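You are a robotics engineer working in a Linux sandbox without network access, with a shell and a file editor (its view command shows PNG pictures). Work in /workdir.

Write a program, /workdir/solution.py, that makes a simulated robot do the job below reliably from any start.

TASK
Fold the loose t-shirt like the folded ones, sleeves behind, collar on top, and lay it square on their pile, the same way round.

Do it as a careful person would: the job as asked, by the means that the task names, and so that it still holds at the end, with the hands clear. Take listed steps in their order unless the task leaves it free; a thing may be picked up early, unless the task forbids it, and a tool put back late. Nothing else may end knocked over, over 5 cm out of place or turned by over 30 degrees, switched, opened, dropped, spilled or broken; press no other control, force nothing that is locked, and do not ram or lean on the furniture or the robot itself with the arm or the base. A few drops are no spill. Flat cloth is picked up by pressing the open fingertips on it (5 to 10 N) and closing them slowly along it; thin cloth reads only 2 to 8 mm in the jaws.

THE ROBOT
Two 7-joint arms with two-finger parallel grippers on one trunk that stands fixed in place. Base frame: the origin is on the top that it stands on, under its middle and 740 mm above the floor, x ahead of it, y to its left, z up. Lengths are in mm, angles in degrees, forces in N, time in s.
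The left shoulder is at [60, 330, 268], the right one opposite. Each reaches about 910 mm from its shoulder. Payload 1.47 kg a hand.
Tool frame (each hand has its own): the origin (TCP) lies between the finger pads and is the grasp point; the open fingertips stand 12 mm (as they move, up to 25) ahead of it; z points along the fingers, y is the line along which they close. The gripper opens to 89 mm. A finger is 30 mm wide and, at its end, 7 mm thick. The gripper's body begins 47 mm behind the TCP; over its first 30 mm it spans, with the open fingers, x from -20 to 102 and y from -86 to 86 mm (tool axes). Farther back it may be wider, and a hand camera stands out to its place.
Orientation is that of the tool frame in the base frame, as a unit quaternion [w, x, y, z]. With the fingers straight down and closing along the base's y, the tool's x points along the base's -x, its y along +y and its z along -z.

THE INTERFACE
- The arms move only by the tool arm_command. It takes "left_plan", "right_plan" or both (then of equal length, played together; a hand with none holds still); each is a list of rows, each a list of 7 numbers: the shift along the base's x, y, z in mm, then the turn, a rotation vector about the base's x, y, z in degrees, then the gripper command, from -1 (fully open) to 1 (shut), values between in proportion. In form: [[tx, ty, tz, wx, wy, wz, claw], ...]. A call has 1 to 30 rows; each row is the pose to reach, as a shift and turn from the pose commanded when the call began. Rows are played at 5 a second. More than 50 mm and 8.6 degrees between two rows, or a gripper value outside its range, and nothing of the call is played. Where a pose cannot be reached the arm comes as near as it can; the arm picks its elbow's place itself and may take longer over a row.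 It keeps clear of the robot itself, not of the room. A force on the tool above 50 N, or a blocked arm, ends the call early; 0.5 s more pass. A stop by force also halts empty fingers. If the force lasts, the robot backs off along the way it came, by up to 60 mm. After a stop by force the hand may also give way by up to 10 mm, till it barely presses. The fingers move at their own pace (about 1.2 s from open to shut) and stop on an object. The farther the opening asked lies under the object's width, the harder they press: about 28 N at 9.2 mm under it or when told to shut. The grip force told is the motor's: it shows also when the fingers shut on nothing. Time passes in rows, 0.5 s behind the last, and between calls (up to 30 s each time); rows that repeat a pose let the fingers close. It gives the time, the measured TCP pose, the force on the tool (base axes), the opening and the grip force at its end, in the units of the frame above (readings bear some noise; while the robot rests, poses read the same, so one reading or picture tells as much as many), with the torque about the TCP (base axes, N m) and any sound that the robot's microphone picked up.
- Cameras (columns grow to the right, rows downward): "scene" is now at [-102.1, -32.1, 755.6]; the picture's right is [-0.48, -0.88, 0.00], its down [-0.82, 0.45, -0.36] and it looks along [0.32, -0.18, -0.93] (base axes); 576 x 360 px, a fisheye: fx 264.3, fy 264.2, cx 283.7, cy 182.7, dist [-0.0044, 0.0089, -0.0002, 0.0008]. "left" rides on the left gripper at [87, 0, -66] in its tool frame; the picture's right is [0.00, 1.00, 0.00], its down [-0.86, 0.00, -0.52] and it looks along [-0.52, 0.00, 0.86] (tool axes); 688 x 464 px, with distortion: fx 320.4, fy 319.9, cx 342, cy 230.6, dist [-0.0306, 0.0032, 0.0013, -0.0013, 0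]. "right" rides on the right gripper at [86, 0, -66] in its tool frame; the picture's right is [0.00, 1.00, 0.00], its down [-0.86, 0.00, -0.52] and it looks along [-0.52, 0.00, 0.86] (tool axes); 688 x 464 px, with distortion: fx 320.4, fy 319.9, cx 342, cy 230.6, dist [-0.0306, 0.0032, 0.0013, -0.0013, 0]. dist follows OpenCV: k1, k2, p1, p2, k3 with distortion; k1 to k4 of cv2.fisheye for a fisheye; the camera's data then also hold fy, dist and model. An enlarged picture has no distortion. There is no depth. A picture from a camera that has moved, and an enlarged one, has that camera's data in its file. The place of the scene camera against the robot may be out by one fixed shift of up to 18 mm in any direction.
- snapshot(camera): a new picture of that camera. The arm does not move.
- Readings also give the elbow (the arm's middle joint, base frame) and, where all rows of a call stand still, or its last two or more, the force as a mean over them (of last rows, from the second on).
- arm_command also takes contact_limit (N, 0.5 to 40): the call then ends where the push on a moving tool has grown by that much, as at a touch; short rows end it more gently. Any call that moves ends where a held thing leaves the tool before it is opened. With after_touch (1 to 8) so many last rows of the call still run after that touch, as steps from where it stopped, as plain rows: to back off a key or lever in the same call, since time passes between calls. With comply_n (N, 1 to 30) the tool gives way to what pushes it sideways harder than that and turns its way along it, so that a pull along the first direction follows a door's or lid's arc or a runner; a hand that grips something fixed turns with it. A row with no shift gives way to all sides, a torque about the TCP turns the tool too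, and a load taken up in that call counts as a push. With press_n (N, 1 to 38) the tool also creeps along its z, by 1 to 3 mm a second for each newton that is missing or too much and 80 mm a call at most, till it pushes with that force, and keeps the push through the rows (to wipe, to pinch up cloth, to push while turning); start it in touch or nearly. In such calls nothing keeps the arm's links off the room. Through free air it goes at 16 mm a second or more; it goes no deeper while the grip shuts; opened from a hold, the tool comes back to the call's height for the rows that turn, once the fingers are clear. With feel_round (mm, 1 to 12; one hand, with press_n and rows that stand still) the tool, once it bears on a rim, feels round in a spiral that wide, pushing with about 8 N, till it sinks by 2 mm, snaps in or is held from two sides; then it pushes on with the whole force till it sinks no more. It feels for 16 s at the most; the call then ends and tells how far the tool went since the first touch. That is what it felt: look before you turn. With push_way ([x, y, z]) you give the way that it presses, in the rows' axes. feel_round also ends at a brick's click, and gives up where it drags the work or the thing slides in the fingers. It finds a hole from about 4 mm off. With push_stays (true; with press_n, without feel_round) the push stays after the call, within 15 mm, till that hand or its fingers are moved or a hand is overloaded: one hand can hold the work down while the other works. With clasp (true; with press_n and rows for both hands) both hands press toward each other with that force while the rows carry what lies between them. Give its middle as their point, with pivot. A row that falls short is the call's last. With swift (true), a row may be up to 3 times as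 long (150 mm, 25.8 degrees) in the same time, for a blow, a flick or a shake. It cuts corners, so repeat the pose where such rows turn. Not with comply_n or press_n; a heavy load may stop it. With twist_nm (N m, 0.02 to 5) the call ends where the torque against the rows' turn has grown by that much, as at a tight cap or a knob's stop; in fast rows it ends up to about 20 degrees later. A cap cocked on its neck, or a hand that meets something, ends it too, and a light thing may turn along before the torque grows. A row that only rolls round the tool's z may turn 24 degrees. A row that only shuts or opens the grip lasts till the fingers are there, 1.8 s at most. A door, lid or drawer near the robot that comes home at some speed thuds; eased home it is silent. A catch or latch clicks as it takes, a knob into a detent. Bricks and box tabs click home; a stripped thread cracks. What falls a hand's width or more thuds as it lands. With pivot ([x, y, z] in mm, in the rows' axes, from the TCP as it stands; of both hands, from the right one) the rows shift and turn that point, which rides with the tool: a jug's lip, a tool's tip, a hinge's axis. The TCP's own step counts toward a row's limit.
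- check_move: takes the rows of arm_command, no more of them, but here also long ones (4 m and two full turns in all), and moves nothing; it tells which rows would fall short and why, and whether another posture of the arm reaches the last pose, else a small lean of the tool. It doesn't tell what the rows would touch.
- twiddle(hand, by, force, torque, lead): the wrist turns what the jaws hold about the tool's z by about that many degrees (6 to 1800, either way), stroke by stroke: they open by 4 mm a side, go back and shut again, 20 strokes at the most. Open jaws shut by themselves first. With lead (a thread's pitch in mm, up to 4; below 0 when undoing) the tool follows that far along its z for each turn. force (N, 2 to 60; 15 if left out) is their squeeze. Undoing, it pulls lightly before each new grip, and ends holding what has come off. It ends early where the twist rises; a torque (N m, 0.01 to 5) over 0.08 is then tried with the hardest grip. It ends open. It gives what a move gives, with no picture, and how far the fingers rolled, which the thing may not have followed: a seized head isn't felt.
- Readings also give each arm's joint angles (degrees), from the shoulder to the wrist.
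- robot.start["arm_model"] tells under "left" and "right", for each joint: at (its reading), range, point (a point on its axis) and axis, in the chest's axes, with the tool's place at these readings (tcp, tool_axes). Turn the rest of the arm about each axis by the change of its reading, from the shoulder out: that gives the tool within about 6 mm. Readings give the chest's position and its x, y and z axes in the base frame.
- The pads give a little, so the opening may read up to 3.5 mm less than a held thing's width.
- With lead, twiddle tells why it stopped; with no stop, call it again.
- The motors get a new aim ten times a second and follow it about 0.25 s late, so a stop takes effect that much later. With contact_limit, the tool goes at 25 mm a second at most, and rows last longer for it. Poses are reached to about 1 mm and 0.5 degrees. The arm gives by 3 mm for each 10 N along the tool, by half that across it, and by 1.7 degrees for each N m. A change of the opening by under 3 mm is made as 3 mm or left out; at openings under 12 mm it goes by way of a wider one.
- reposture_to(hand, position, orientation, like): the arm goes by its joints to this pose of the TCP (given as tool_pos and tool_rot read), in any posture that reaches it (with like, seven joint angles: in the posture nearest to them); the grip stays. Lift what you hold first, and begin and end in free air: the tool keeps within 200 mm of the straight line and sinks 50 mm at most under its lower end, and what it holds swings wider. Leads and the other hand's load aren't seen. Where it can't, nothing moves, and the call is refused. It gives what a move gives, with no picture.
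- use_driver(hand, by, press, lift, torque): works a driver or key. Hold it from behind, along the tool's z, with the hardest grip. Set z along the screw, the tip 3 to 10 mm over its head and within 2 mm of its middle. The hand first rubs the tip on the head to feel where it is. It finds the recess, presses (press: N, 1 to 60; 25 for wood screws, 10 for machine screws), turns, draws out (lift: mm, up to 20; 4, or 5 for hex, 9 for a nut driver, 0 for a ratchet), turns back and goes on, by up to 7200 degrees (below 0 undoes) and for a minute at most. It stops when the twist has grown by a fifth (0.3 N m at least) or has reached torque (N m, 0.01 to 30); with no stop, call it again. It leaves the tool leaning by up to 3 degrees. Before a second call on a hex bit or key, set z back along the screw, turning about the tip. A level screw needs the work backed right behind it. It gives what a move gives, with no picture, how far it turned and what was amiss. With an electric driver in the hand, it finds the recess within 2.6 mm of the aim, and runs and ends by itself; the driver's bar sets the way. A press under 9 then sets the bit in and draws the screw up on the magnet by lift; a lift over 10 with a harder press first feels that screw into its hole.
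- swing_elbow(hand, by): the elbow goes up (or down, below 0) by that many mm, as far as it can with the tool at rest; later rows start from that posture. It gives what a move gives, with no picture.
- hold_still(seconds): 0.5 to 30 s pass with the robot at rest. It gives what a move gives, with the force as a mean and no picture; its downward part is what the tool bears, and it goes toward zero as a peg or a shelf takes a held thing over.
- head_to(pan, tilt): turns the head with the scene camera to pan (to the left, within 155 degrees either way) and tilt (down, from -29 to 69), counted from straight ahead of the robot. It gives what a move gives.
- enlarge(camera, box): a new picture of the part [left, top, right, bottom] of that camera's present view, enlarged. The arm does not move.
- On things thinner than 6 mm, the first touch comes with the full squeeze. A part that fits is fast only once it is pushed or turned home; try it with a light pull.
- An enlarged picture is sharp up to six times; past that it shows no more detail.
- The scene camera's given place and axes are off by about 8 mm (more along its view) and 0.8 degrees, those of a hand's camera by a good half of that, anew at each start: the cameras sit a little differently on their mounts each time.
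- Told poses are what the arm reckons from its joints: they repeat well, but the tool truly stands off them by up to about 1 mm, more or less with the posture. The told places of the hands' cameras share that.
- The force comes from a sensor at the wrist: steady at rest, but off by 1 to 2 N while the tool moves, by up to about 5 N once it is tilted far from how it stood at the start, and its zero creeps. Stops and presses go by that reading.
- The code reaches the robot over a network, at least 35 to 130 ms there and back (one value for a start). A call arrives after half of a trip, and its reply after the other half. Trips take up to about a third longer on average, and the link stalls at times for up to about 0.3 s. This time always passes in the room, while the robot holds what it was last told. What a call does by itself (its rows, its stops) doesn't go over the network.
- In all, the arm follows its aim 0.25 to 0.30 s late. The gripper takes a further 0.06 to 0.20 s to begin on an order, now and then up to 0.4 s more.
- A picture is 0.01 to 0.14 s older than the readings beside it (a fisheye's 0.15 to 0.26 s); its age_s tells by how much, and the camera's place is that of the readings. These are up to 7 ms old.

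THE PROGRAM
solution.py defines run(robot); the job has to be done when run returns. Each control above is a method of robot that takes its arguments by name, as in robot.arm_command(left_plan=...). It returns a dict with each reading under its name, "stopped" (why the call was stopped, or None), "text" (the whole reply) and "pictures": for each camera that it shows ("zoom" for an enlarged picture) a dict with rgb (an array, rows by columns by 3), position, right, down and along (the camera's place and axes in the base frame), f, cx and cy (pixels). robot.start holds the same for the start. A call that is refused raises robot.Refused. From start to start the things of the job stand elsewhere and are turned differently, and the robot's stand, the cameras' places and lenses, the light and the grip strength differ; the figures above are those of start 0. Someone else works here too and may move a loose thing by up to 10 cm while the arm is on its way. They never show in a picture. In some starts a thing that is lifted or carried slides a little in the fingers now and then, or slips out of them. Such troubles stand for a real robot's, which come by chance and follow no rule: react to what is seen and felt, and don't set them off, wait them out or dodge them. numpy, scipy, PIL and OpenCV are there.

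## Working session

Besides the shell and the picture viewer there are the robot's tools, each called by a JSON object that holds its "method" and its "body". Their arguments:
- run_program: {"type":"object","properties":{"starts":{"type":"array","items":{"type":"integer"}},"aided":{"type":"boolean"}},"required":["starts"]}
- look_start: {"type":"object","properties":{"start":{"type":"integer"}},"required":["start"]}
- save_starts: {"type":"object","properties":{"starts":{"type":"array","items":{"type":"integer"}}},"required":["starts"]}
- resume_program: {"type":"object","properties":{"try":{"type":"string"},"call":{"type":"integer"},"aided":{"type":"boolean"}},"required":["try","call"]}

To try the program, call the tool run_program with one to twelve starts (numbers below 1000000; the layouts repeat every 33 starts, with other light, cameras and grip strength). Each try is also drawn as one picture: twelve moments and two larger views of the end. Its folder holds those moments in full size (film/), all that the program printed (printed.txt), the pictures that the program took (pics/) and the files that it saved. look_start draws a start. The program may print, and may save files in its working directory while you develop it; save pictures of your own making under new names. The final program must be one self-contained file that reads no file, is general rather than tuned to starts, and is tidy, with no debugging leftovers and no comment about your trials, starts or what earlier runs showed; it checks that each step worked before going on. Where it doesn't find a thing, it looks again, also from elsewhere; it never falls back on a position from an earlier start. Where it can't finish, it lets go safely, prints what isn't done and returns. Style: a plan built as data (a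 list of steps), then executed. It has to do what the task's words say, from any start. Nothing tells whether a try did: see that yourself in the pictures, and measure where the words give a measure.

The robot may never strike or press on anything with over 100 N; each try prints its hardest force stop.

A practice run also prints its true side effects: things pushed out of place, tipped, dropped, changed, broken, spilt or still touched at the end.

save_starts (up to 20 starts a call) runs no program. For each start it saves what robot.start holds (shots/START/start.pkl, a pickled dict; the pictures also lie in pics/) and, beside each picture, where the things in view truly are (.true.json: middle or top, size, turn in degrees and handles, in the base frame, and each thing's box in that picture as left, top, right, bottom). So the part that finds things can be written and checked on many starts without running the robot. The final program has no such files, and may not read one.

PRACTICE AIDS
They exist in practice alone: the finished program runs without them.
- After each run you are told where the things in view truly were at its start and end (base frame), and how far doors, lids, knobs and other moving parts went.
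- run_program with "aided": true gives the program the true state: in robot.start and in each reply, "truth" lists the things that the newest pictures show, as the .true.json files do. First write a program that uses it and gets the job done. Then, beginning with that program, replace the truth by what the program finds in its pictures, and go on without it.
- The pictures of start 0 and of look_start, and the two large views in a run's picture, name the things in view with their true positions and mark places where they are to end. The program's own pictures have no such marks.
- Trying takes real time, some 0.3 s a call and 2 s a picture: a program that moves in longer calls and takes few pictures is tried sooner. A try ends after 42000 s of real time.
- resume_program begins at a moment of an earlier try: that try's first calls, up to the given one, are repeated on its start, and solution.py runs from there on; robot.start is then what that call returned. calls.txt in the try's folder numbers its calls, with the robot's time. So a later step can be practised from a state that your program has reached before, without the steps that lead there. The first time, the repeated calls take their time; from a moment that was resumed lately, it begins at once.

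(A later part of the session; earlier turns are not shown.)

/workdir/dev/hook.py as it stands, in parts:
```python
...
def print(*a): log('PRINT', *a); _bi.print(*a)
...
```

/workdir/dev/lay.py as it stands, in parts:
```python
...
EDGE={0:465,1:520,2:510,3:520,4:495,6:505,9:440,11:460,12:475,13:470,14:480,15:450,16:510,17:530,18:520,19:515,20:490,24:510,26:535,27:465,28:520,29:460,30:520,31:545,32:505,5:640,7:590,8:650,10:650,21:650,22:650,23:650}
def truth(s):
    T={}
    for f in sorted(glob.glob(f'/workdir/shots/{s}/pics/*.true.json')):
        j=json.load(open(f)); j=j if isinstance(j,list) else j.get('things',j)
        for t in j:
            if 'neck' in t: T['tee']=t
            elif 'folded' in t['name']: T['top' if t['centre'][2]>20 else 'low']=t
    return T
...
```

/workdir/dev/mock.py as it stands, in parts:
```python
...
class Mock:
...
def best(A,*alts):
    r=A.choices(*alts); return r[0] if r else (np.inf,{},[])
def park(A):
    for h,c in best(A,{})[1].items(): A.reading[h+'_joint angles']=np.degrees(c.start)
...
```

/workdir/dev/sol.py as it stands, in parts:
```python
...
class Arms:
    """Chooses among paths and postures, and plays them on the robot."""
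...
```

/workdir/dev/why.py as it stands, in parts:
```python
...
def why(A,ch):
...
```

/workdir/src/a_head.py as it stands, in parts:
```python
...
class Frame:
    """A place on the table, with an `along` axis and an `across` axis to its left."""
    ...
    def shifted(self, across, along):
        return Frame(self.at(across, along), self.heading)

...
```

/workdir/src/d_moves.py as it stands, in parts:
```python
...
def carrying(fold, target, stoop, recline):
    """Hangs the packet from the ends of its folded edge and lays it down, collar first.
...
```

```bash
cd /workdir; cat src/d_moves.py src/e_job.py
```

```text
# ---------------------------------------------------------------- moves
# Each function gives {hand: paths}: the ways in which one move can be made.

def drawing_out(hand, tip, tail, twist):
    """Lifts the shirt by a tip and lays it out in a line, from `tail` to that frame's right."""
    paths = []
    for yaw, tilt, reach in product((0, 180, 40, -40, 140, -140), (0, 15, -15, 28), (0, 30)):
        lean = reach * direction(bearing(tail.origin - BASE[hand]))
        skew = wrap(2 * yaw) / 2
        path = pinch_path(tip.at(0, -20), tip.heading + yaw, tilt * direction(tip.heading + skew),
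                          surface=2, cost=abs(skew) / 9 + abs(tilt) / 5 + reach / 30)
        path.to(tip.at(0, -70), 170, lean=(0, 0))
        path.to(tail.at(-10, 0), 455, wrap(tail.heading + twist - tip.heading), lean)
        paths.append(path.to(tail.at(40, 0), 405).to(tail.at(-395, 0), 16, lean=(0, 0)).release())
    return {hand: paths}


def stretching(ends, site, table_end):
    """Lifts both ends of the drawn-out shirt and lays it down with its lower edge open."""
    span = norm(ends["left"] - ends["right"]) - 32
    line = bearing(ends["left"] - ends["right"])
    if site.along[0] < 0:
        site = Frame(site.at(0, SHIRT_LENGTH), site.heading + 180)
    far = min(table_end - 45, 450) - site.origin[0]
    options = {}
    for hand, side in SIDE.items():
        options[hand] = []
        for flip, stoop in product((0, 180), (0, 25)):
            path = pinch_path(ends[hand] - side * 12 * direction(line), line + flip, surface=2.5,
                              cost=stoop / 25)
            out = side * (span / 2 + 4)
            path.to(site.at(out, 380 - site.origin[0]), 355, wrap(site.heading + 90 - line))
            path.to(site.at(out, far - 240), 335, lean=-stoop * site.along)
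            path.to(site.at(out, far - 20), 130, lean=(0, 0), pace=40)
            options[hand].append(path.to(site.at(out, far), 25, pace=40).release())
    return options


def laying_flat(corners, site, table_end, walled):
    """Lifts the shirt by the corners of its hem and draws it flat, collar trailing.

    Where there is no wall, it is drawn in over the table's edge.
    """
    line = bearing(corners["left"].origin - corners["right"].origin)
    turn = wrap(site.heading + (-90 if walled else 90) - line)
    if walled:
        start = site.origin[0] - 105
        way = [(start, 435, 25), (start - 5, 395, 25), (345, 360, 10), (130, 125, -10)]
    else:
        end = (table_end - site.origin[0]) / site.along[0]
        way = [(end + 50, 395, 15), (end + 50, 175, 0), (end - 60, 55, 0)]
    options = {hand: [] for hand in SIDE}
    for (hand, side), yaw, tilt in product(site.sides(), (90, -90, 60, -60, 120, -120), (0, 15, -15)):
        corner = corners[hand]
        path = pinch_path(corner.at(0, 18), corner.heading + yaw,
                          tilt * direction(corner.heading + yaw),
                          cost=abs(tilt) / 5 + abs(abs(yaw) - 90) / 7)
        path.to(site.at(side * 138, 260), 425, turn, (0, 0))
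        for along, z, lean in way:
            path.to(site.at(side * 139, along), z, lean=lean * site.along)
        path.to(site.at(side * 140, 24), 15, lean=-22 * site.along, pace=40)
        options[hand].append(path.release(10 * site.along))
    return options


def side_grips(body, side, half_width):
    """Pinch paths at one side's sleeve and hem, each with its place on the shirt."""
    for hand, hand_side in SIDE.items():
        across, along = (170, 335) if hand_side == side else (half_width - 16, 35)
        for flip, tilt in product((0, 180), (0, -12, 12, -20)):
            yield hand, across, along, pinch_path(
                body.at(side * across, along), body.heading + flip, tilt * body.along,
                cost=abs(tilt) / 5)


def folding_side(body, side, half_width):
    """Folds one side of the shirt, with its sleeve, on to the back."""
    options = {hand: [] for hand in SIDE}
    for hand, across, along, path in side_grips(body, side, half_width):
        target = PILE_WIDTH + (TUNE["sleeve"] if along > 200 else TUNE["hem"]) - across
        path.arc(body.at(side * target, along), 13, 0.44 * (across - target), 8)
        options[hand].append(path.release())
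    return options


def turning_over(body, side):
    """Lifts the flat shirt by one side and lays it down on its other face."""
    options = {hand: [] for hand in SIDE}
    for hand, across, along, path in side_grips(body, side, HEM_WIDTH / 2):
        for out, z in ((0, 380), (30, 345), (-2 * across, 16)):
            path.to(body.at(side * (across + out), along + 40), z)
        options[hand].append(path.release())
    return options


def folding_half(body, length, pull):
    """Folds the shoulders down to the hem, after drawing the shirt along by `pull`."""
    grip = length - TUNE["grip"]
    options = {hand: [] for hand in SIDE}
    for (hand, side), skew, stoop in product(body.sides(), (0, 15), (0, 15)):
        outward = body.heading + side * (90 - skew * body.along[0])
        path = pinch_path(body.at(side * TUNE["across"], grip), outward, -4 * direction(outward),
                          surface=1, gap=TUNE["hgap"], cost=pull / 200 + skew / 8 + stoop / 3)
        out = side * (TUNE["across"] + TUNE["apart"])
        path.to(body.at(out, grip + pull), 25, pace=25)
        path.arc(body.at(out, pull + TUNE["land"]), TUNE["hz"], 130, 12, -stoop * body.along)
        options[hand].append(path.release(-TUNE["away"] * body.along, TUNE["wipe"]))
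    return options


def carrying(fold, target, stoop, recline):
    """Hangs the packet from the ends of its folded edge and lays it down, collar first.

    `fold` and `target` lie in the middle of that edge and head for the collar. The
    fingers point that way by `stoop` as it touches down, and by `recline` at the end.
    """
    top, turn = PILE_HEIGHT, wrap(target.heading - fold.heading)
    lifted, entry = fold.shifted(0, 60), target.shifted(0, PILE_LENGTH + TUNE["slip"])
    over = max(target, entry, key=lambda place: place.origin[0])
    way = [(lifted, 170, 0), (lifted, top + 255, 0)]
    way += [(Frame(lifted.origin + share * (over.origin - lifted.origin),
                   fold.heading + share * turn), top + 255, 0) for share in (1 / 3, 2 / 3, 1)]
    way += [(entry, top + 245, stoop), (entry, top + 215, stoop),
            (target.shifted(0, PILE_LENGTH - 60), top + 175, stoop),
            (target.shifted(0, TUNE["stop"]), top + TUNE["drop"], recline)]
    options = {hand: [] for hand in SIDE}
    for (hand, side), tilt in product(fold.sides(), (4, 15, -8, 25)):
        path = pinch_path(fold.at(side * TUNE["cacross"], TUNE["inset"]), fold.heading + side * 90,
                          -side * tilt * fold.across, surface=5, gap=TUNE["gap"],
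                          cost=abs(tilt - 4) / 8 + stoop / 60 + abs(TUNE["recline"] - recline) / 16)
        heading = fold.heading
        for place, z, lean in way:
            path.to(place.at(side * (TUNE["cacross"] + TUNE["capart"]), 0), z, wrap(place.heading - heading),
                    lean * place.along - side * tilt * place.across, pace=25)
            heading = place.heading
        options[hand].append(path.release(-max(recline, 15) * target.along, TUNE["cwipe"]))
    return options


def sliding(pile, goal):
    """For each hand: pushes the pile at its foot, along the axis that leads to `goal`."""
    way = goal.origin - pile.origin
    heading = pile.heading + 90 * round((bearing(way) - pile.heading) / 90)
    distance = way @ direction(heading)
    face = -(PILE_LENGTH if abs(direction(heading) @ pile.along) > 0.7 else PILE_WIDTH) / 2
    paths = []
    for flip, tilt, aside in product((0, 180), (20, 10, 0), (0, 30, -30)):
        push = Frame(pile.origin, heading).shifted(aside, 0)
        behind = face - 15 + 0.26 * tilt
        path = Path(push.at(0, behind - 20), HOVER + PILE_HEIGHT, heading + flip,
                    tilt * push.along, cost=(20 - tilt) / 8 + abs(aside) / 7)
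        path.to(z=50).to(z=0.27 * tilt - 8, pace=20)
        path.to(push.at(0, behind + distance), pace=14).to(push.at(0, behind + distance - 20))
        paths.append(path.to(z=HOVER + PILE_HEIGHT))
    return [{hand: paths} for hand in SIDE]


# ---------------------------------------------------------------- room to work

def folding_site(pile, table_end, walled):
    """The best place for the flat shirt beside the pile: (cost, frame at its hem)."""
    across = np.r_[np.linspace(-175, 175, 8), [175, -175] * 4, [225, -225] * 3, 130, -130, 0, 0]
    along = np.r_[np.zeros(8), np.repeat([60, 120, 180, 220, 250, 300, 360, 430], 2), 215, 430]
    best = Frame((table_end - 30, 0), 180) if walled else Frame(
        (np.clip(table_end - 420, 55, 115), 0), 0)
    sites = [(np.inf, None)]
    for on, aside, turn in product((0, 20), range(-60, 61, 15), (0, -5, 5)):
        site = Frame(best.at(aside, on + walled * 2 * abs(turn)), best.heading + turn)
        if pile_distance(pile, site.at(across, along)).min() > 12:
            elbow_room = min(norm(site.at(side * 140, 25) - BASE[hand])
                             for hand, side in site.sides())
            sites.append(((aside / 30) ** 2 + (turn / 5) ** 2 + on / 15
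                          + shortfall(elbow_room, 185, 10), site))
    return min(sites, key=lambda entry: entry[0])


def make_room(pile, table_end, table_side, walled):
    """Sites to fold at, best first, each with the places that the pile is slid through."""
    ahead = np.sign(pile.along[0])
    aside = np.sign(pile.across[1] * pile.origin[1])
    plans = []
    for forward, sideways in [(0, 0), *product((0, 40, 70, 100, 130), range(30, 300, 20))]:
        between = pile.shifted(0, ahead * forward)
        way = [between.shifted(aside * step, 0) for step in np.linspace(0, sideways, 8)]
        corners = way[-1].at(np.array([1, 1, -1, -1]) * PILE_WIDTH / 2,
                             np.array([1, -1, 1, -1]) * PILE_LENGTH / 2)
        passing = [pile_distance(place, np.array(list(BASE.values()))).min() - BASE_RADIUS
                   for place in way]
        if sideways and (min(passing) < min(15, passing[0] - 2)
                         or (abs(corners) > (table_end, table_side)).any()):
            continue
        stops = [between] * (forward > 0) + way[-1:] * (sideways > 0)
        cost, site = folding_site(way[-1], table_end, walled)
        plans.append((cost + 1.5 * len(stops) + (forward + sideways) / 150
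                      + shortfall(passing[-1], 70, 35), site, stops))
    return [(site, stops) for _, site, stops in sorted(plans, key=lambda plan: plan[0]) if site]


def drawing_line(piles, table_end, walled):
    """Where the tail of the drawn-out shirt should lie, to keep it off all of `piles`."""
    lines = []
    for x, y in product(range(250, int(table_end) - 110, 20), range(-110, 231, 20)):
        tail = Frame((x, -y), 180) if walled else Frame((x, y), 0)
        line = tail.at(np.linspace(0, -400, 12), -25)
        room = min(pile_distance(pile, line).min() for pile in piles)
        reach = min(norm(line - base).min() for base in BASE.values())
        lines.append((abs(x - 330) / 40 + abs(y - 150) / 100 + shortfall(room, 130, 15)
                      + shortfall(reach, 300, 25), tail))
    return min(lines, key=lambda line: line[0])[1]


# ---------------------------------------------------------------- the job

class Job:
    """The steps of the job, and what they have found out so far."""

    def __init__(self, robot):
        self.arms = Arms(robot)
        self.eye = Eye(self.arms)
        self.table_end, self.walled = None, False
        self.pile = None         # where the pile is now
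        self.ahead = []          # places that it has yet to be slid through
        self.behind = []         # places that it has been slid from
        self.site = None         # where the shirt is folded
        self.body = None         # where it has come to lie there
        self.hangs = 0
        self.seen = None         # the shirt's shape, as long as nothing has touched it

    # Looking and handling.

    def shape(self, near=None, z=6):
        """Finds the loose shirt, looking from other places if need be."""
        if self.seen is not None:
            return self.seen
        near = self.site.at(0, 215) if near is None else near
        for place in (near, (330, -200), (330, 200), (200, 0)):
            for _ in range(2):
                reachable = SIDE[self.eye.hand] * np.clip(SIDE[self.eye.hand] * place[1], -90, 420)
                try:
                    view = self.eye.look(np.array([np.clip(place[0], 240, 430), reachable]))
                    self.seen = Shape(view, self.pile, self.table_end, z)
                except Trouble:
                    break
                if self.seen.whole:
                    return self.seen
                place = self.seen.middle
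        if self.seen is None:
            raise Trouble("the loose shirt is not to be seen")
        return self.seen

    def grip(self, shape, *alternatives, press=6):
        """Stages a move, checks that the shirt still lies as seen, and pinches it."""
        self.seen = None
        paths = self.arms.stage(*alternatives)
        hand = self.eye.hand if self.eye.hand in paths else next(iter(paths))
        place = paths[hand].keys[0][:2] + 25 * direction(paths[hand].keys[0][3])
        before, now = (view.cloth(8, place, 70)[1] for view in (shape.view, self.eye.snapshot(hand)))
        if ndimage.binary_erosion(before ^ now, iterations=6).any():
            raise Trouble("the shirt has been moved")
        self.arms.pinch(paths, press)
        return paths

    def handle(self, shape, *alternatives, press=6):
        self.arms.play(self.grip(shape, *alternatives, press=press), SHUT_KEY + 1)

    def look_at_pile(self):
        outward = bearing(self.pile.origin - BASE[self.eye.hand])
        return self.eye.look(self.pile.origin, 440, outward + np.array([0, 60, -60, 120, -120]))

    def measure_pile(self):
        piles = self.look_at_pile().piles()
        piles = [pile for pile in piles if norm(pile.origin - self.pile.origin) < 130]
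        if not piles:
            raise Trouble("the pile is not to be seen")
        self.pile = piles[0]

    def slide_pile(self, goal):
        self.arms.play(self.arms.stage(*sliding(self.pile, goal)))
        self.pile = goal

    # The steps.

    def find_pile(self):
        for (x, y), hand in product(((300, 200), (240, 500), (110, 560), (400, 330)), SIDE):
            self.eye.hand = hand
            place = np.array([x, SIDE[hand] * y])
            piles = self.eye.look(place, yaws=(0, 60 * SIDE[hand])).piles()
            if piles:
                self.pile = piles[0]
                self.eye.hand = "left" if self.pile.origin[1] > 0 else "right"
                return
        raise Trouble("the pile is not to be seen")

    def survey(self):
        ahead = np.array([575, 80 * SIDE[self.eye.hand]])
        view = self.eye.look(ahead - (105, 0))
        self.table_end, self.walled = view.table_edge(ahead, 0)
        self.arms.walls = (-np.inf, self.table_end - 10) if self.walled else (REAR, np.inf)
        self.eye.calibrate(self.pile.at(0, -PRINT_TO_MIDDLE))
        self.table_end, _ = View(view.picture, self.eye.error).table_edge(ahead, 0)
        self.measure_pile()

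    def choose_site(self):
        side = SIDE[self.eye.hand]
        view = self.eye.look(np.array([350, 480 * side]))
        table_side, _ = view.table_edge((300, 565 * side), 90 * side)
        for self.site, self.ahead in make_room(self.pile, self.table_end, table_side, self.walled):
            places = [self.pile, *self.ahead]
            if all(self.arms.choices(*sliding(one, other)) and self.arms.choices(*sliding(other, one))
                   for one, other in zip(places, self.ahead)):
                return
        raise Trouble("there is no room to fold the shirt")

    def draw_out(self):
        shape = self.shape()
        tail = drawing_line([self.pile, *self.ahead], self.table_end)
        tips = sorted(shape.tips()[:2], key=lambda tip: -tip.origin[1]) if self.hangs else shape.tips()
        twist = 0 if self.hangs < 2 else 100 * self.hangs
        paths = self.grip(shape, *(drawing_out(hand, tips[0], tail, twist) for hand in SIDE))
        self.hangs += 1
        self.arms.play(paths, SHUT_KEY + 1)
        self.shape(tail - (0, 200))

    def clear_site(self):
        while self.ahead:
            start = self.pile
            self.slide_pile(self.ahead[0])
            self.measure_pile()
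            self.behind.append(start)
            self.ahead.pop(0)
            self.seen = None

    def spread(self):
        """Works toward a flat shirt with the move that suits how it lies."""
        lays = stretches = 0
        for _ in range(24):
            shape = self.shape()
            hem = shape.hem()
            if hem and lays:
                self.body, length = shape.body(self.site)
                wanted = min(SHIRT_LENGTH - 18 * lays, self.table_end - self.body.origin[0])
                sides = [shape.edge(self.body, side, 40, 340).min() for side in (1, -1)]
                if length > wanted and min(sides) > 135:
                    if not shape.face_up:
                        return
                    self.handle(shape, turning_over(self.body, 1), turning_over(self.body, -1))
                    lays = 0
                    continue
            line, width, length = shape.box(range(45, 136, 5))
            if hem and lays < 3:
                corners = dict(zip(SIDE, sorted(hem, key=lambda corner: -corner.origin[1])))
                self.handle(shape, laying_flat(corners, self.site, self.table_end, self.walled))
                lays += 1
            elif length > 330 and width < 240 and stretches < 2:
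                ends = {"left": shape.end(line.heading), "right": shape.end(line.heading + 180)}
                self.handle(shape, stretching(ends, self.site, self.table_end), press=5)
                lays, stretches = 0, stretches + 1
            else:
                self.draw_out()
                lays = stretches = 0
        raise Undone("the shirt will not lie flat")

    def fold_side(self, side):
        shape = self.shape()
        half_width = shape.edge(self.body, side, 40, 60).mean()
        if abs(half_width - HEM_WIDTH / 2) > 25:
            raise Undone("the shirt no longer lies flat")
        self.handle(shape, folding_side(self.body, side, half_width))
        if abs(self.shape(z=12).edge(self.body, side, 30, 370) - PILE_WIDTH / 2).max() > 25:
            raise Undone("the side is not folded straight")

    def fold_half(self):
        shape = self.shape(z=12)
        body, length = shape.body(self.body)
        if length < SHIRT_LENGTH - 60:
            raise Undone("the folded sides no longer lie flat")
        self.handle(shape, *(folding_half(body, length, clear) for clear in (125, 155, 185)))
        self.packet()

    def packet(self):
        """Checks the folded shirt on the table; gives its shape and its folded edge."""
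        shape = self.shape(z=15)
        middle, width, length = shape.box(self.body.heading + np.arange(160, 201))
        if not shape.face_up or max(abs(width - PILE_WIDTH), abs(length - PILE_LENGTH)) > 35:
            raise Undone("the folded shirt does not match the pile")
        return shape, middle.shifted(0, -length / 2)

    def stack(self):
        self.measure_pile()
        shape, fold = self.packet()
        target = self.pile.shifted(0, -PILE_LENGTH / 2)
        self.handle(shape, *(carrying(hand, fold, 0, target) for hand in SIDE), press=TUNE["press"])
        self.look_at_pile()

    def restore_pile(self):
        while self.behind:
            self.slide_pile(self.behind[-1])
            self.behind.pop()

    def withdraw(self):
        self.arms.park()


SPREAD = ("spread the shirt out face down", Job.spread, ())
PLAN = [
    ("find the pile", Job.find_pile, ()),
    ("measure the table and the pile", Job.survey, ()),
    ("choose where to fold", Job.choose_site, ()),
    ("draw the heap out", Job.draw_out, ()),
    ("make room to fold", Job.clear_site, ()),
    SPREAD,
    ("fold the left side in", Job.fold_side, (1,)),
    ("fold the right side in", Job.fold_side, (-1,)),
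    ("fold the shoulders to the hem", Job.fold_half, ()),
    ("lay the shirt on the pile", Job.stack, ()),
    ("put the pile back", Job.restore_pile, ()),
    ("take the hands away", Job.withdraw, ()),
]
SETBACKS = 12


def run(robot):
    job, step = Job(robot), 0
    for _ in range(SETBACKS):
        try:
            while step < len(PLAN):
                _, action, arguments = PLAN[step]
                action(job, *arguments)
                step += 1
            print("The shirt is folded and lies on the pile.")
            return
        except (Trouble, robot.Refused) as trouble:
            print(f"Setback while trying to {PLAN[step][0]}: {trouble}.")
            if isinstance(trouble, Undone):
                step = PLAN.index(SPREAD)
        try:
            job.arms.let_go()
        except (Trouble, robot.Refused) as trouble:
            print(f"Setback while letting go: {trouble}.")
    print("Not done:", "; ".join(name for name, _, _ in PLAN[step:]) + ".")
```

```bash
cd /workdir; cat dev/mock.py dev/dbg.py dev/hook.py dev/build.sh dev/why.py dev/lay.py
```

```text
import sys,pickle,time,os
from sol import *; import sol
from lay import *
from why import why
V=float(os.environ.get('V',1e9))
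np.set_printoptions(precision=0,suppress=True,linewidth=200)
class Mock:
    class Refused(Exception): pass
    def __init__(s,st): s.start=pickle.load(open(f'/workdir/shots/{st}/start.pkl','rb'))
def best(A,*alts):
    r=A.choices(*alts); return r[0] if r else (np.inf,{},[])
def park(A):
    for h,c in best(A,{})[1].items(): A.reading[h+'_joint angles']=np.degrees(c.start)
def test(st,only=None):
    T=truth(st); A=Arms(Mock(st)); pile=Frame(T['top']['centre'][:2],T['top']['yaw']+90); walled=pile.along[0]>0; end=EDGE[st]
    if walled: A.walls=(-np.inf,end-10)
    park(A); t0=time.time(); site,stops=next((a,b) for a,b in make_room(pile,end,SIDES.get(st,500),walled) if all(A.choices(*sliding(p,q)) and A.choices(*sliding(q,p)) for p,q in zip([pile,*b],b))); out=[f"{st:2d} pile{pile.origin} site{site.origin}{site.heading:.0f} ->{[s.origin for s in stops]}".replace('array','')]
    def rec(n,*alts):
        if only and n not in only: return
        c,ch,w=best(A,*alts); x=''
        if c>30 and V<1e9:
            sol.WORST_COST=1000; c,ch,w=best(A,*alts); sol.WORST_COST=30
        for h in w: x+=h[0]*(len(w)==1)+(f'/{ch[h].path.cost:.1f}' if ch[h].path.cost>1 else '')+'s'*int(np.isfinite(ch[h].swing))
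        out.append(f'{n}:{c:.0f}{x}'+('!!!' if c>30 else ''))
        if c>V and ch: out.append('\n'+why(A,ch)+'\n')
    c=np.array(T['tee']['centre'][:2]); a=np.array(T['tee']['own_corners'][3][:2]); tip=Frame(a,bearing(a-c)).shifted(0,30)
    tail=drawing_line([pile,*stops],end); out.append(f'tail{tail}')
    rec('draw',*(drawing_out(h,tip,tail,0) for h in SIDE))
    P=[pile,*stops]
    for a,b in list(zip(P,P[1:]))+list(zip(P[::-1],P[::-1][1:])): rec('push',*sliding(a,b))
    rec('str',stretching({'left':tail+(-80,0),'right':tail+(0,-410)},site,end))
    rec('lay',laying_flat({h:Frame(site.at(s*152,130),site.heading-s*45) for h,s in SIDE.items()},site,end,walled))
    for s in(1,-1): rec('side',folding_side(site,s,152))
    rec('half',*(folding_half(site,428,c) for c in(125,155,185))); rec('turn',turning_over(site,1),turning_over(site,-1))
    fold=Frame(site.at(0,max(155-site.origin[0],10)+190),site.heading+180); target=P[-1].shifted(0,-114)
    rec('carry',*(carrying(h,fold,0,target) for h in SIDE))
    print(*out,f'{time.time()-t0:.0f}s',flush=True)
if __name__=='__main__':
    only=[a for a in sys.argv[1:] if not a.isdigit()]
    for st in [int(a) for a in sys.argv[1:] if a.isdigit()] or sorted(EDGE,key=lambda s:truth(s)['top']['centre'][1]): test(st,only)
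from mock import *
w=int(sys.argv[1]); A=Arms(Mock(0)); 
if w: A.walls=(-np.inf,605)
park(A); fold=Frame((350,0),0) if w else Frame((365,0),180); sg=-1 if w else 1
for h in (-25,0,25):
  for x in ((240,290,340,390) if w else (250,290,330,370)):
    o=[]
    for y in (220,280,340,380,420):
      pile=Frame((x,sg*y),fold.heading+h); c,ch,_=best(A,*(carrying(fold,pile.shifted(0,-114),s,r) for s,r in (((0,20),(0,0),(0,-20)) if w else ((0,35),(25,35),(45,35)))))
      o.append(f"{c:3.0f}"+('/%2.0f'%sum(k.path.cost for k in ch.values()) if ch else '   '))
    print('wall' if w else 'room',h,x,*o,flush=True)

# ================================================================ development hooks
import time as _time, traceback as _tb, sys as _sys, builtins as _bi
np.set_printoptions(precision=1, suppress=True, linewidth=250)
_LOG = open('log.txt', 'w'); _T0 = _time.time(); G = dict(n=0, truth={}, t=0, maps=0, job=None)
def log(*a): _bi.print(*a, file=_LOG, flush=True)
def print(*a): log('PRINT', *a); _bi.print(*a)
class _R:
    def __init__(s, r): s._r = r; s.start = r.start; s.Refused = r.Refused; s.note(r.start)
    def note(s, o):
        for t in o.get('truth', []):
            if 'neck' in t: G['truth']['tee'] = t
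            elif 'folded' in t['name']: G['truth']['top' if t['centre'][2] > 20 else 'low'] = t
    def __getattr__(s, name):
        def f(**k):
            t = _time.time(); G['n'] += 1
            try: o = getattr(s._r, name)(**k)
            except s.Refused as e: log(f"  #{G['n']} {name} REFUSED", str(e)[:200]); raise
            s.note(o); G['t'] = o.get('time', G['t'])
            hs = [h for h in SIDE if h + '_plan' in k or k.get('hand') == h]
            if hs: log(f"  #{G['n']} {name[:4]} r{_time.time()-t:.0f} t{G['t']}", *[f"{h[0]}{np.round(o[h+'_tool_pos']).astype(int).tolist()} F{o[h+'_force']} g{o[h+'_finger_gap']} q{np.round(o[h+'_joint angles']).astype(int).tolist()}".replace(', ', ',') for h in hs],
                       *(['DQ%.0f' % abs(np.subtract(k['like'], o[hs[0] + '_joint angles'])).max()] if 'like' in k and abs(np.subtract(k['like'], o[hs[0] + '_joint angles'])).max() > 6 else []), ('STOP ' + o['stopped'][:120]) if o.get('stopped') else '')
            return o
        return f
def _wrapm(cls, name, after=None, before=None):
    old = getattr(cls, name)
    def new(self, *a, **k):
        if before: before(self, *a, **k)
        r = old(self, *a, **k)
        if after: after(self, r, *a, **k)
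        return r
    setattr(cls, name, new)
Frame.__repr__ = lambda f: f"F({f.origin[0]:.1f},{f.origin[1]:.1f},{f.heading:.1f})"
def _ch(self, r, *a):
    who = [f.name for f in _tb.extract_stack()[:-2] if f.name not in ('new', 'run', 'stage', 'grip', 'handle', '<module>', '<genexpr>', '_step')][-2:]
    log(' plan', *who, 'NONE' if not r else f"cost {r[0][0]:.1f} " + ' '.join(f"{h[0]}:pc{r[0][1][h].path.cost:.1f},sw{np.degrees(r[0][1][h].swing):.0f},k{np.round(r[0][1][h].path.keys[0][:6]).astype(int).tolist()}" for h in r[0][2]))
_wrapm(Arms, 'choices', _ch)
def savemap(view, tag, z, mid=(300, 0), half=330, pts=None):
    cells, col = view.colours(np.array(mid, float), half, z)
    im = np.clip(col * 200 / max(np.percentile(col, 85), 30), 0, 255).astype(np.uint8)[::-1, ::-1, ::-1].copy()
    if pts is not None:
        m = np.zeros(im.shape[:2], np.uint8); ij = ((cells[-1, -1] - pts) / CELL).round().astype(int); ok = ((ij >= 0) & (ij < len(m))).all(1); m[ij[ok, 0], ij[ok, 1]] = 1
        m = cv2.morphologyEx(m, cv2.MORPH_CLOSE, np.ones((2, 2)))
        cv2.drawContours(im, cv2.findContours(m, cv2.RETR_EXTERNAL, cv2.CHAIN_APPROX_NONE)[0], -1, (0, 255, 0), 1)
    G['maps'] += 1; cv2.imwrite(f"m{G['maps']:02d}_{G['n']}_{tag}.png", im)
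def _sh(self, r, view, pile, end, z):
    t = G['truth'].get('tee')
    log(f" SHAPE m{G['maps']+1} #{G['n']} mid{self.middle} area{len(self.points)*4} up{self.face_up} whole{self.whole}", t and (np.array(t['own_corners']).astype(int).tolist(), t['neck'], t['lies_open'], t['top_z']))
    savemap(view, G.get('step', ''), z, (300, np.clip(self.middle[1], -150, 150)), pts=self.points)
    import pickle; pickle.dump((vars(view), (pile.origin, pile.heading), end, z, t), open(f"m{G['maps']:02d}.pkl", 'wb'))
_wrapm(Shape, '__init__', _sh)
def true_pile():
    t = G['truth'].get('top'); return t and Frame(t['centre'][:2], t['yaw'] + 90)
def _mp(self, r):
    t = true_pile(); log(' PILE', self.pile, t and f"err {np.array(t.local(self.pile.origin))} {wrap(self.pile.heading-t.heading):.1f}")
_wrapm(Job, 'measure_pile', _mp)
class _Stop(Exception): pass
def _mk(name, f):
    def _step(job, *a):
        G['job'] = job; G['step'] = f.__name__
        if f.__name__ == G.get('stop'): raise _Stop
        log(f"STEP {name} #{G['n']} t{G['t']} real{_time.time()-_T0:.0f}"); f(job, *a)
        log(' STATE', dict(hand=job.eye.hand, error=job.eye.error.round(2).tolist(), **{k: v for k, v in vars(job).items() if k not in ('arms', 'eye', 'seen')}))
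    _step.__name__ = f.__name__
    return _step
_run = run
def run(robot):
    global SPREAD
    r = _R(robot)
    if 'setup' in globals(): setup(r)
    for i, (n, f, a) in enumerate(PLAN):
        was = PLAN[i] is SPREAD; PLAN[i] = (n, _mk(n, f), a)
        if was: SPREAD = PLAN[i]
    try: _run(r)
    except _Stop: pass
    except Exception: log(_tb.format_exc()); _bi.print(_tb.format_exc()[-400:])
    log(f"END t{G['t']} real{_time.time()-_T0:.0f}", G['truth'])
_wrapm(View, 'table_edge', lambda s, r, m, h: (log(' EDGE', h, r), G.get('edges') and savemap(s, f'edge{h}_{r[0]:.0f}', 0, m, 185)))
#!/bin/bash
# build.sh [hook file] : writes solution.py, and dev/sol.py without hooks
cd /workdir/src; cat a_head.py tune.py b_arms.py c_eye.py d_moves.py e_job.py > ../dev/sol.py; cp ../dev/sol.py ../solution.py
for f in "$@"; do cat ../dev/$f >> ../solution.py; done; python3 -m py_compile ../solution.py
from sol import *
def why(A,ch):
    out=[]; tr={}
    for h,C in ch.items():
        p=C.path; cn=row_counts([c.path for c in ch.values() if len(c.path.keys)==len(p.keys)])
        c=A.chains[h]; j=C.start[None]; W={}
        for key in range(len(cn)):
            for k in sample([p],cn,key,key)[0]:
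                j,e=c.solve(j,k[None],3); b=c.balls(j,k[None,6])
                for name,(v,cost) in {**c.terms(j,b,A.walls),'err':(e,e**2)}.items():
                    if cost[0]>W.get(name,(0.7,))[0]: W[name]=(cost[0],v[0],key,np.degrees(j[0]))
            if key and np.isfinite(C.swing) and k[2]>ALOFT: j=c.swinging(j,k[None],C.swing)[-1]
        if len(cn)>1 or W: out.append(f'   {h} c{C.cost:.1f} sw{np.degrees(C.swing):.0f} yaw{wrap(p.keys[0][3]):.0f} pc{p.cost:.1f} q0{np.degrees(C.start).round()}: '+' | '.join(f'{n}={w[1]:.1f}(c{w[0]:.0f} key{w[2]}'+(f' q{w[3].round()}' if n in('lim','sing') else '')+')' for n,w in W.items()))
    L,R=ch['left'].balls,ch['right'].balls
    g=norm(L[:,:,None]-R[:,None])-RADII[:,None]-RADII; n,a,b=np.unravel_index(g.argmin(),g.shape)
    if g.min()<35: out.append(f'   apart {g.min():.0f} row{n}/{len(g)} balls {a},{b}')
    return '\n'.join(out)
def terms(self,joints,balls,walls):
    margin = np.degrees(np.minimum(joints - self.limits[0], self.limits[1] - joints)); margin=(margin/JOINT_MARGINS).min(1)
    R=dict(wall=wall_clearance(balls,walls),fore=balls[:, FOREARM, 2].min(1) - 140,
       mast=clearance(balls, RADII, MAST_BALLS[:, :3], MAST_BALLS[:, 3]),own=clearance(balls[:, HAND], RADII[HAND], balls[:, SHOULDER], RADII[SHOULDER]))
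    T={k:(v,shortfall(v,22,4)) for k,v in R.items()}
    s=np.hypot(np.sin(joints[:, 1]), np.cos(joints[:, 2])); d=np.degrees(joints)
    T.update(lim=(margin,shortfall(margin,1,.2)),sing=(s,shortfall(s,.55,.1)),j4=(d[:,3],shortfall(d[:,3],50,5)),j6=(d[:,5],shortfall(d[:,5],25,7)))
    return T
Chain.terms=terms
import json,glob,numpy as np
EDGE={0:465,1:520,2:510,3:520,4:495,6:505,9:440,11:460,12:475,13:470,14:480,15:450,16:510,17:530,18:520,19:515,20:490,24:510,26:535,27:465,28:520,29:460,30:520,31:545,32:505,5:640,7:590,8:650,10:650,21:650,22:650,23:650}
def truth(s):
    T={}
    for f in sorted(glob.glob(f'/workdir/shots/{s}/pics/*.true.json')):
        j=json.load(open(f)); j=j if isinstance(j,list) else j.get('things',j)
        for t in j:
            if 'neck' in t: T['tee']=t
            elif 'folded' in t['name']: T['top' if t['centre'][2]>20 else 'low']=t
    return T
SIDES={}
for k,v in EDGE.items():
    if v<560: EDGE[k]=454 if v<478 else 504
EDGE.update({8:642,10:615,21:616,23:613,5:642,7:592}); SIDES={2:524,6:418,8:468,10:570,11:520,14:522,18:614,21:470,23:472,27:470,28:420,29:470}
```

```bash
cd /workdir; ls runs | tail -15; ls runs/016_start0; cat dev/zoom.py dev/maps.py dev/mont.py dev/which.py dev/h_see.py; python3 - <<'E'
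import sys; sys.path.insert(0,'dev')
from lay import *
for s in sorted(EDGE):
    T=truth(s); print(s,EDGE[s],np.round(T['top']['centre'][:2]),round(T['top']['yaw']+90)%360,np.round(T['low']['centre'][:2]) if 'low' in T else '',round(T['low']['yaw']+90)%360 if 'low' in T else '',np.round(T['tee']['centre'][:2]))
E
```

```text
015_start29
015_start6
015_start8
016_start0
016_start1
016_start11
016_start19
016_start21
016_start22
016_start28
016_start3
016_start30
016_start5
016_start7
016_start9
calls.txt
film
film.png
log.txt
m01.pkl
m01_23_draw_out.png
m02.pkl
m02_34_draw_out.png
m03.pkl
m03_48_spread.png
m04.pkl
m04_61_spread.png
m05.pkl
m05_74_fold_side.png
m06.pkl
m06_83_fold_side.png
m07.pkl
m07_92_fold_side.png
m08.pkl
m08_101_fold_side.png
m09.pkl
m09_110_fold_side.png
m10.pkl
m10_119_fold_side.png
m11.pkl
m11_128_fold_side.png
m12.pkl
m12_137_fold_side.png
m13.pkl
m13_146_fold_side.png
m14.pkl
m14_155_fold_side.png
m15.pkl
m15_164_fold_side.png
m16.pkl
m16_173_fold_side.png
pics
printed.txt
solution.py
"""zoom.py run cell items... : item = start:map (negative from the end) or start:p (last picture of the pile), '/' starts a row"""
import sys; from rl import *; import sol
run=sys.argv[1]; cell=float(sys.argv[2]); rows=[[]]
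for it in sys.argv[3:]:
    if it=='/': rows.append([]); continue
    s,m=it.split(':'); r=run
    if '_' in s: r,s=s.split('_')
    d=f'/workdir/runs/{r}_start{s}'; half=160
    try:
        if m[0]=='p':
            st=[eval(l[7:],dict(np=np,F=F,array=np.array)) for l in open(d+'/log.txt') if l.startswith(' STATE')][-1]
            V=View(load(sorted(glob.glob(d+'/pics/*t.png'))[-int(m[1:] or 1)]),np.array(st['error'])); z=65; mid=V.position[:2]
        else:
            fs=sorted(glob.glob(d+'/m*.pkl')); S,t=pk(fs[int(m)-(int(m)>0)]); V=S.view; z=15; mid=S.middle
            if np.ptp(S.points[:,0])>330: mid=mid+(90,0)
        sol.CELL=cell; c,col=V.colours(mid,half,z); sol.CELL=2
        red=np.median(col[...,0][col[...,0]>1.6*col[...,1]]); im=np.clip(col[::-1,::-1,::-1]*185/red,0,255).astype(np.uint8).copy()
    except Exception as e: print(it,repr(e)); n=len(np.arange(-half,half,cell)); im=np.zeros((n,n,3),np.uint8)
    cv2.putText(im,it,(2,12),0,.4,(0,0,0),3); cv2.putText(im,it,(2,12),0,.4,(0,255,255),1); rows[-1].append(im)
n=max(map(len,rows)); cv2.imwrite('/workdir/view/a.png',np.vstack([np.hstack(r+[r[0]*0]*(n-len(r))) for r in rows]))
#!/usr/bin/env python3
"""maps.py run width maxcols starts[:first]... : a row of shape maps for each start"""
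import sys,cv2,glob,numpy as np
run,w,n=sys.argv[1],int(sys.argv[2]),int(sys.argv[3]); rows=[]
for s in sys.argv[4:]:
    s,_,a=s.partition(':'); a=int(a or 1)
    fs=sorted(glob.glob(f'/workdir/runs/{run}_start{s}/m*.png')); fs=fs[a-1:a-1+n] if a>0 else fs[a:][:n]; ims=[]
    for f in fs:
        im=cv2.resize(cv2.imread(f)[20:-20,10:-10],(w,w*29//31),interpolation=cv2.INTER_AREA); lab=s+' '+f.split('/')[-1][1:-4]
        cv2.putText(im,lab,(2,12),0,.4,(0,0,0),3); cv2.putText(im,lab,(2,12),0,.4,(0,255,255),1); ims.append(im)
    rows.append(np.hstack(ims+[np.zeros((w*29//31,w,3),np.uint8)]*(n-len(ims))))
cv2.imwrite('/workdir/view/a.png',np.vstack(rows))
#!/usr/bin/env python3
"""mont.py out cols width files..."""
import sys,cv2,numpy as np,re
out,cols,w=sys.argv[1],int(sys.argv[2]),int(sys.argv[3])
ims=[]
for f in sys.argv[4:]:
    im=cv2.imread(f)
    if im is None: continue
    im=cv2.resize(im,(w,int(im.shape[0]*w/im.shape[1])),interpolation=cv2.INTER_AREA)
    m=re.search(r'start(\d+)',f); lab=(m.group(1)+' ' if m else '')+f.split('/')[-1][:-4]
    cv2.putText(im,lab,(4,16),0,0.5,(0,0,0),3);cv2.putText(im,lab,(4,16),0,0.5,(0,255,255),1); ims.append(im)
H=max(i.shape[0] for i in ims); ims=[np.pad(i,((0,H-i.shape[0]),(0,0),(0,0))) for i in ims]
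while len(ims)%cols: ims.append(ims[0]*0)
cv2.imwrite('/workdir/view/'+out+'.png',np.vstack([np.hstack(ims[i:i+cols]) for i in range(0,len(ims),cols)]))
import pickle,glob
d={}
for f in glob.glob('/workdir/shots/*/start.pkl'):
    s=pickle.load(open(f,'rb')); d[int(f.split('/')[-2])]=s['left_tool_pos']+s['head pan, tilt']
print('STARTS=',d)
print("def which(robot):\n    v=np.array(robot.start['left_tool_pos']+robot.start['head pan, tilt']); return min(STARTS,key=lambda k:np.abs(v-STARTS[k]).sum())")
def setup(r):
    def heap(job):
        s=job.shape(); log(' TIPS',s.tips())
    PLAN.insert(3,('heap',heap,())); G['stop']='draw_out'
G['edges']=1
0 454 [274. 341.] 193 [275. 331.] 190 [293. -61.]
1 504 [321. 390.] 170 [323. 390.] 167 [230.  82.]
2 504 [253. 151.] 191 [253. 141.] 188 [ 266. -118.]
3 504 [198. 157.] 189 [198. 148.] 186 [ 315. -132.]
4 504 [279. 409.] 175 [281. 410.] 172 [310. 123.]
5 642 [ 275. -282.] 357 [ 273. -282.] 354 [197.  46.]
6 504 [190. 120.] 180 [191. 118.] 177 [ 303. -178.]
7 592 [ 106. -542.] 359 [ 104. -540.] 356 [ 167. -159.]
8 642 [ 221. -165.] 2 [ 219. -161.] 359 [200.  95.]
9 454 [166. 545.] 157 [168. 537.] 155 [182. 151.]
10 615 [ 285. -226.] 23 [ 282. -224.] 21 [218.  79.]
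11 454 [271. 268.] 193   [ 168. -120.]
12 454 [167. 511.] 171 [168. 513.] 168 [262. 116.]
13 454 [185. 550.] 160 [187. 543.] 157 [174. 118.]
14 504 [259. 145.] 176 [260. 146.] 173 [ 330. -102.]
15 454 [169. 523.] 198 [171. 517.] 195 [274. 198.]
16 504 [321. 382.] 184 [320. 377.] 181 [217.  62.]
17 504 [318. 222.] 161 [320. 216.] 158 [ 239. -104.]
18 504 [275. 258.] 152 [277. 249.] 149 [225.  26.]
19 504 [252. 482.] 175 [254. 484.] 172 [249. 126.]
20 504 [212. 513.] 167 [213. 512.] 164 [241. 128.]
21 616 [ 217. -117.] 27 [ 214. -118.] 24 [169. 118.]
22 650 [ 273. -402.] 347 [ 271. -400.] 344 [229. -42.]
23 613 [ 219. -143.] 16 [ 218. -135.] 13 [177.  96.]
24 504 [300. 341.] 158 [302. 333.] 155 [303.  35.]
26 504 [295. 279.] 179   [ 221. -115.]
27 454 [266. 210.] 200 [268. 206.] 197 [ 245. -201.]
28 504 [233.  68.] 165 [235.  65.] 162 [ 331. -175.]
29 454 [216. 169.] 188 [216. 161.] 186 [256. -93.]
30 504 [281. 512.] 214 [286. 514.] 211 [338. 103.]
31 504 [237. 141.] 171 [238. 143.] 169 [ 332. -146.]
32 504 [265. 154.] 160 [267. 148.] 157 [ 225. -159.]
```

View /workdir/start0/pics/000_scene.png

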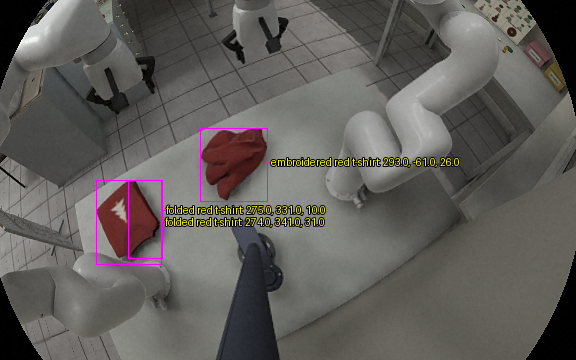

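```bash
cd /workdir/dev; bash build.sh; cat > dbg.py <<'E'
from mock import *
A=Arms(Mock(0)); park(A); fold=Frame((365,0),180)
sol.WORST_COST=3000
for x,y,h in ((274,341,13),(290,300,25),(300,400,34),(250,300,10),(321,382,4),(279,409,-5)):
    pile=Frame((x,y),180+h); t=time.time(); c,ch,_=best(A,*(carrying(fold,pile.shifted(0,-114),s,r) for s,r in ((25,35),(25,0),(45,20))))
    print(x,y,h,round(c),round(time.time()-t)); print(why(A,ch) if ch else '')
E
python3 dbg.py
```

```text
274 341 13 14 7
   left c8.1 swnan yaw90 pc4.1 q0[102. -11. -56. 134. -17.  59. 147.]: sing=0.4(c3 key4 q[115.  -7. -69. 141. -16.  48. 148.])
   right c6.2 swnan yaw-90 pc5.2 q0[ 32. -19.   0. 153.  36.  38.  95.]: 
290 300 25 18 7
   left c12.0 swnan yaw90 pc2.6 q0[114. -39. -70. 140. -40.  59. 161.]: lim=0.5(c6 key9 q[ 59. -84. -33. 145.  -8. 118. 167.]) | own=14.0(c4 key10)
   right c6.2 swnan yaw-90 pc5.2 q0[ 32. -19.   0. 153.  36.  38.  95.]: Traceback (most recent call last):
  File "/workdir/dev/dbg.py", line 6, in <module>
    print(x,y,h,round(c),round(time.time()-t)); print(why(A,ch) if ch else '')
                ~~~~~^^^
OverflowError: cannot convert float infinity to integer
```

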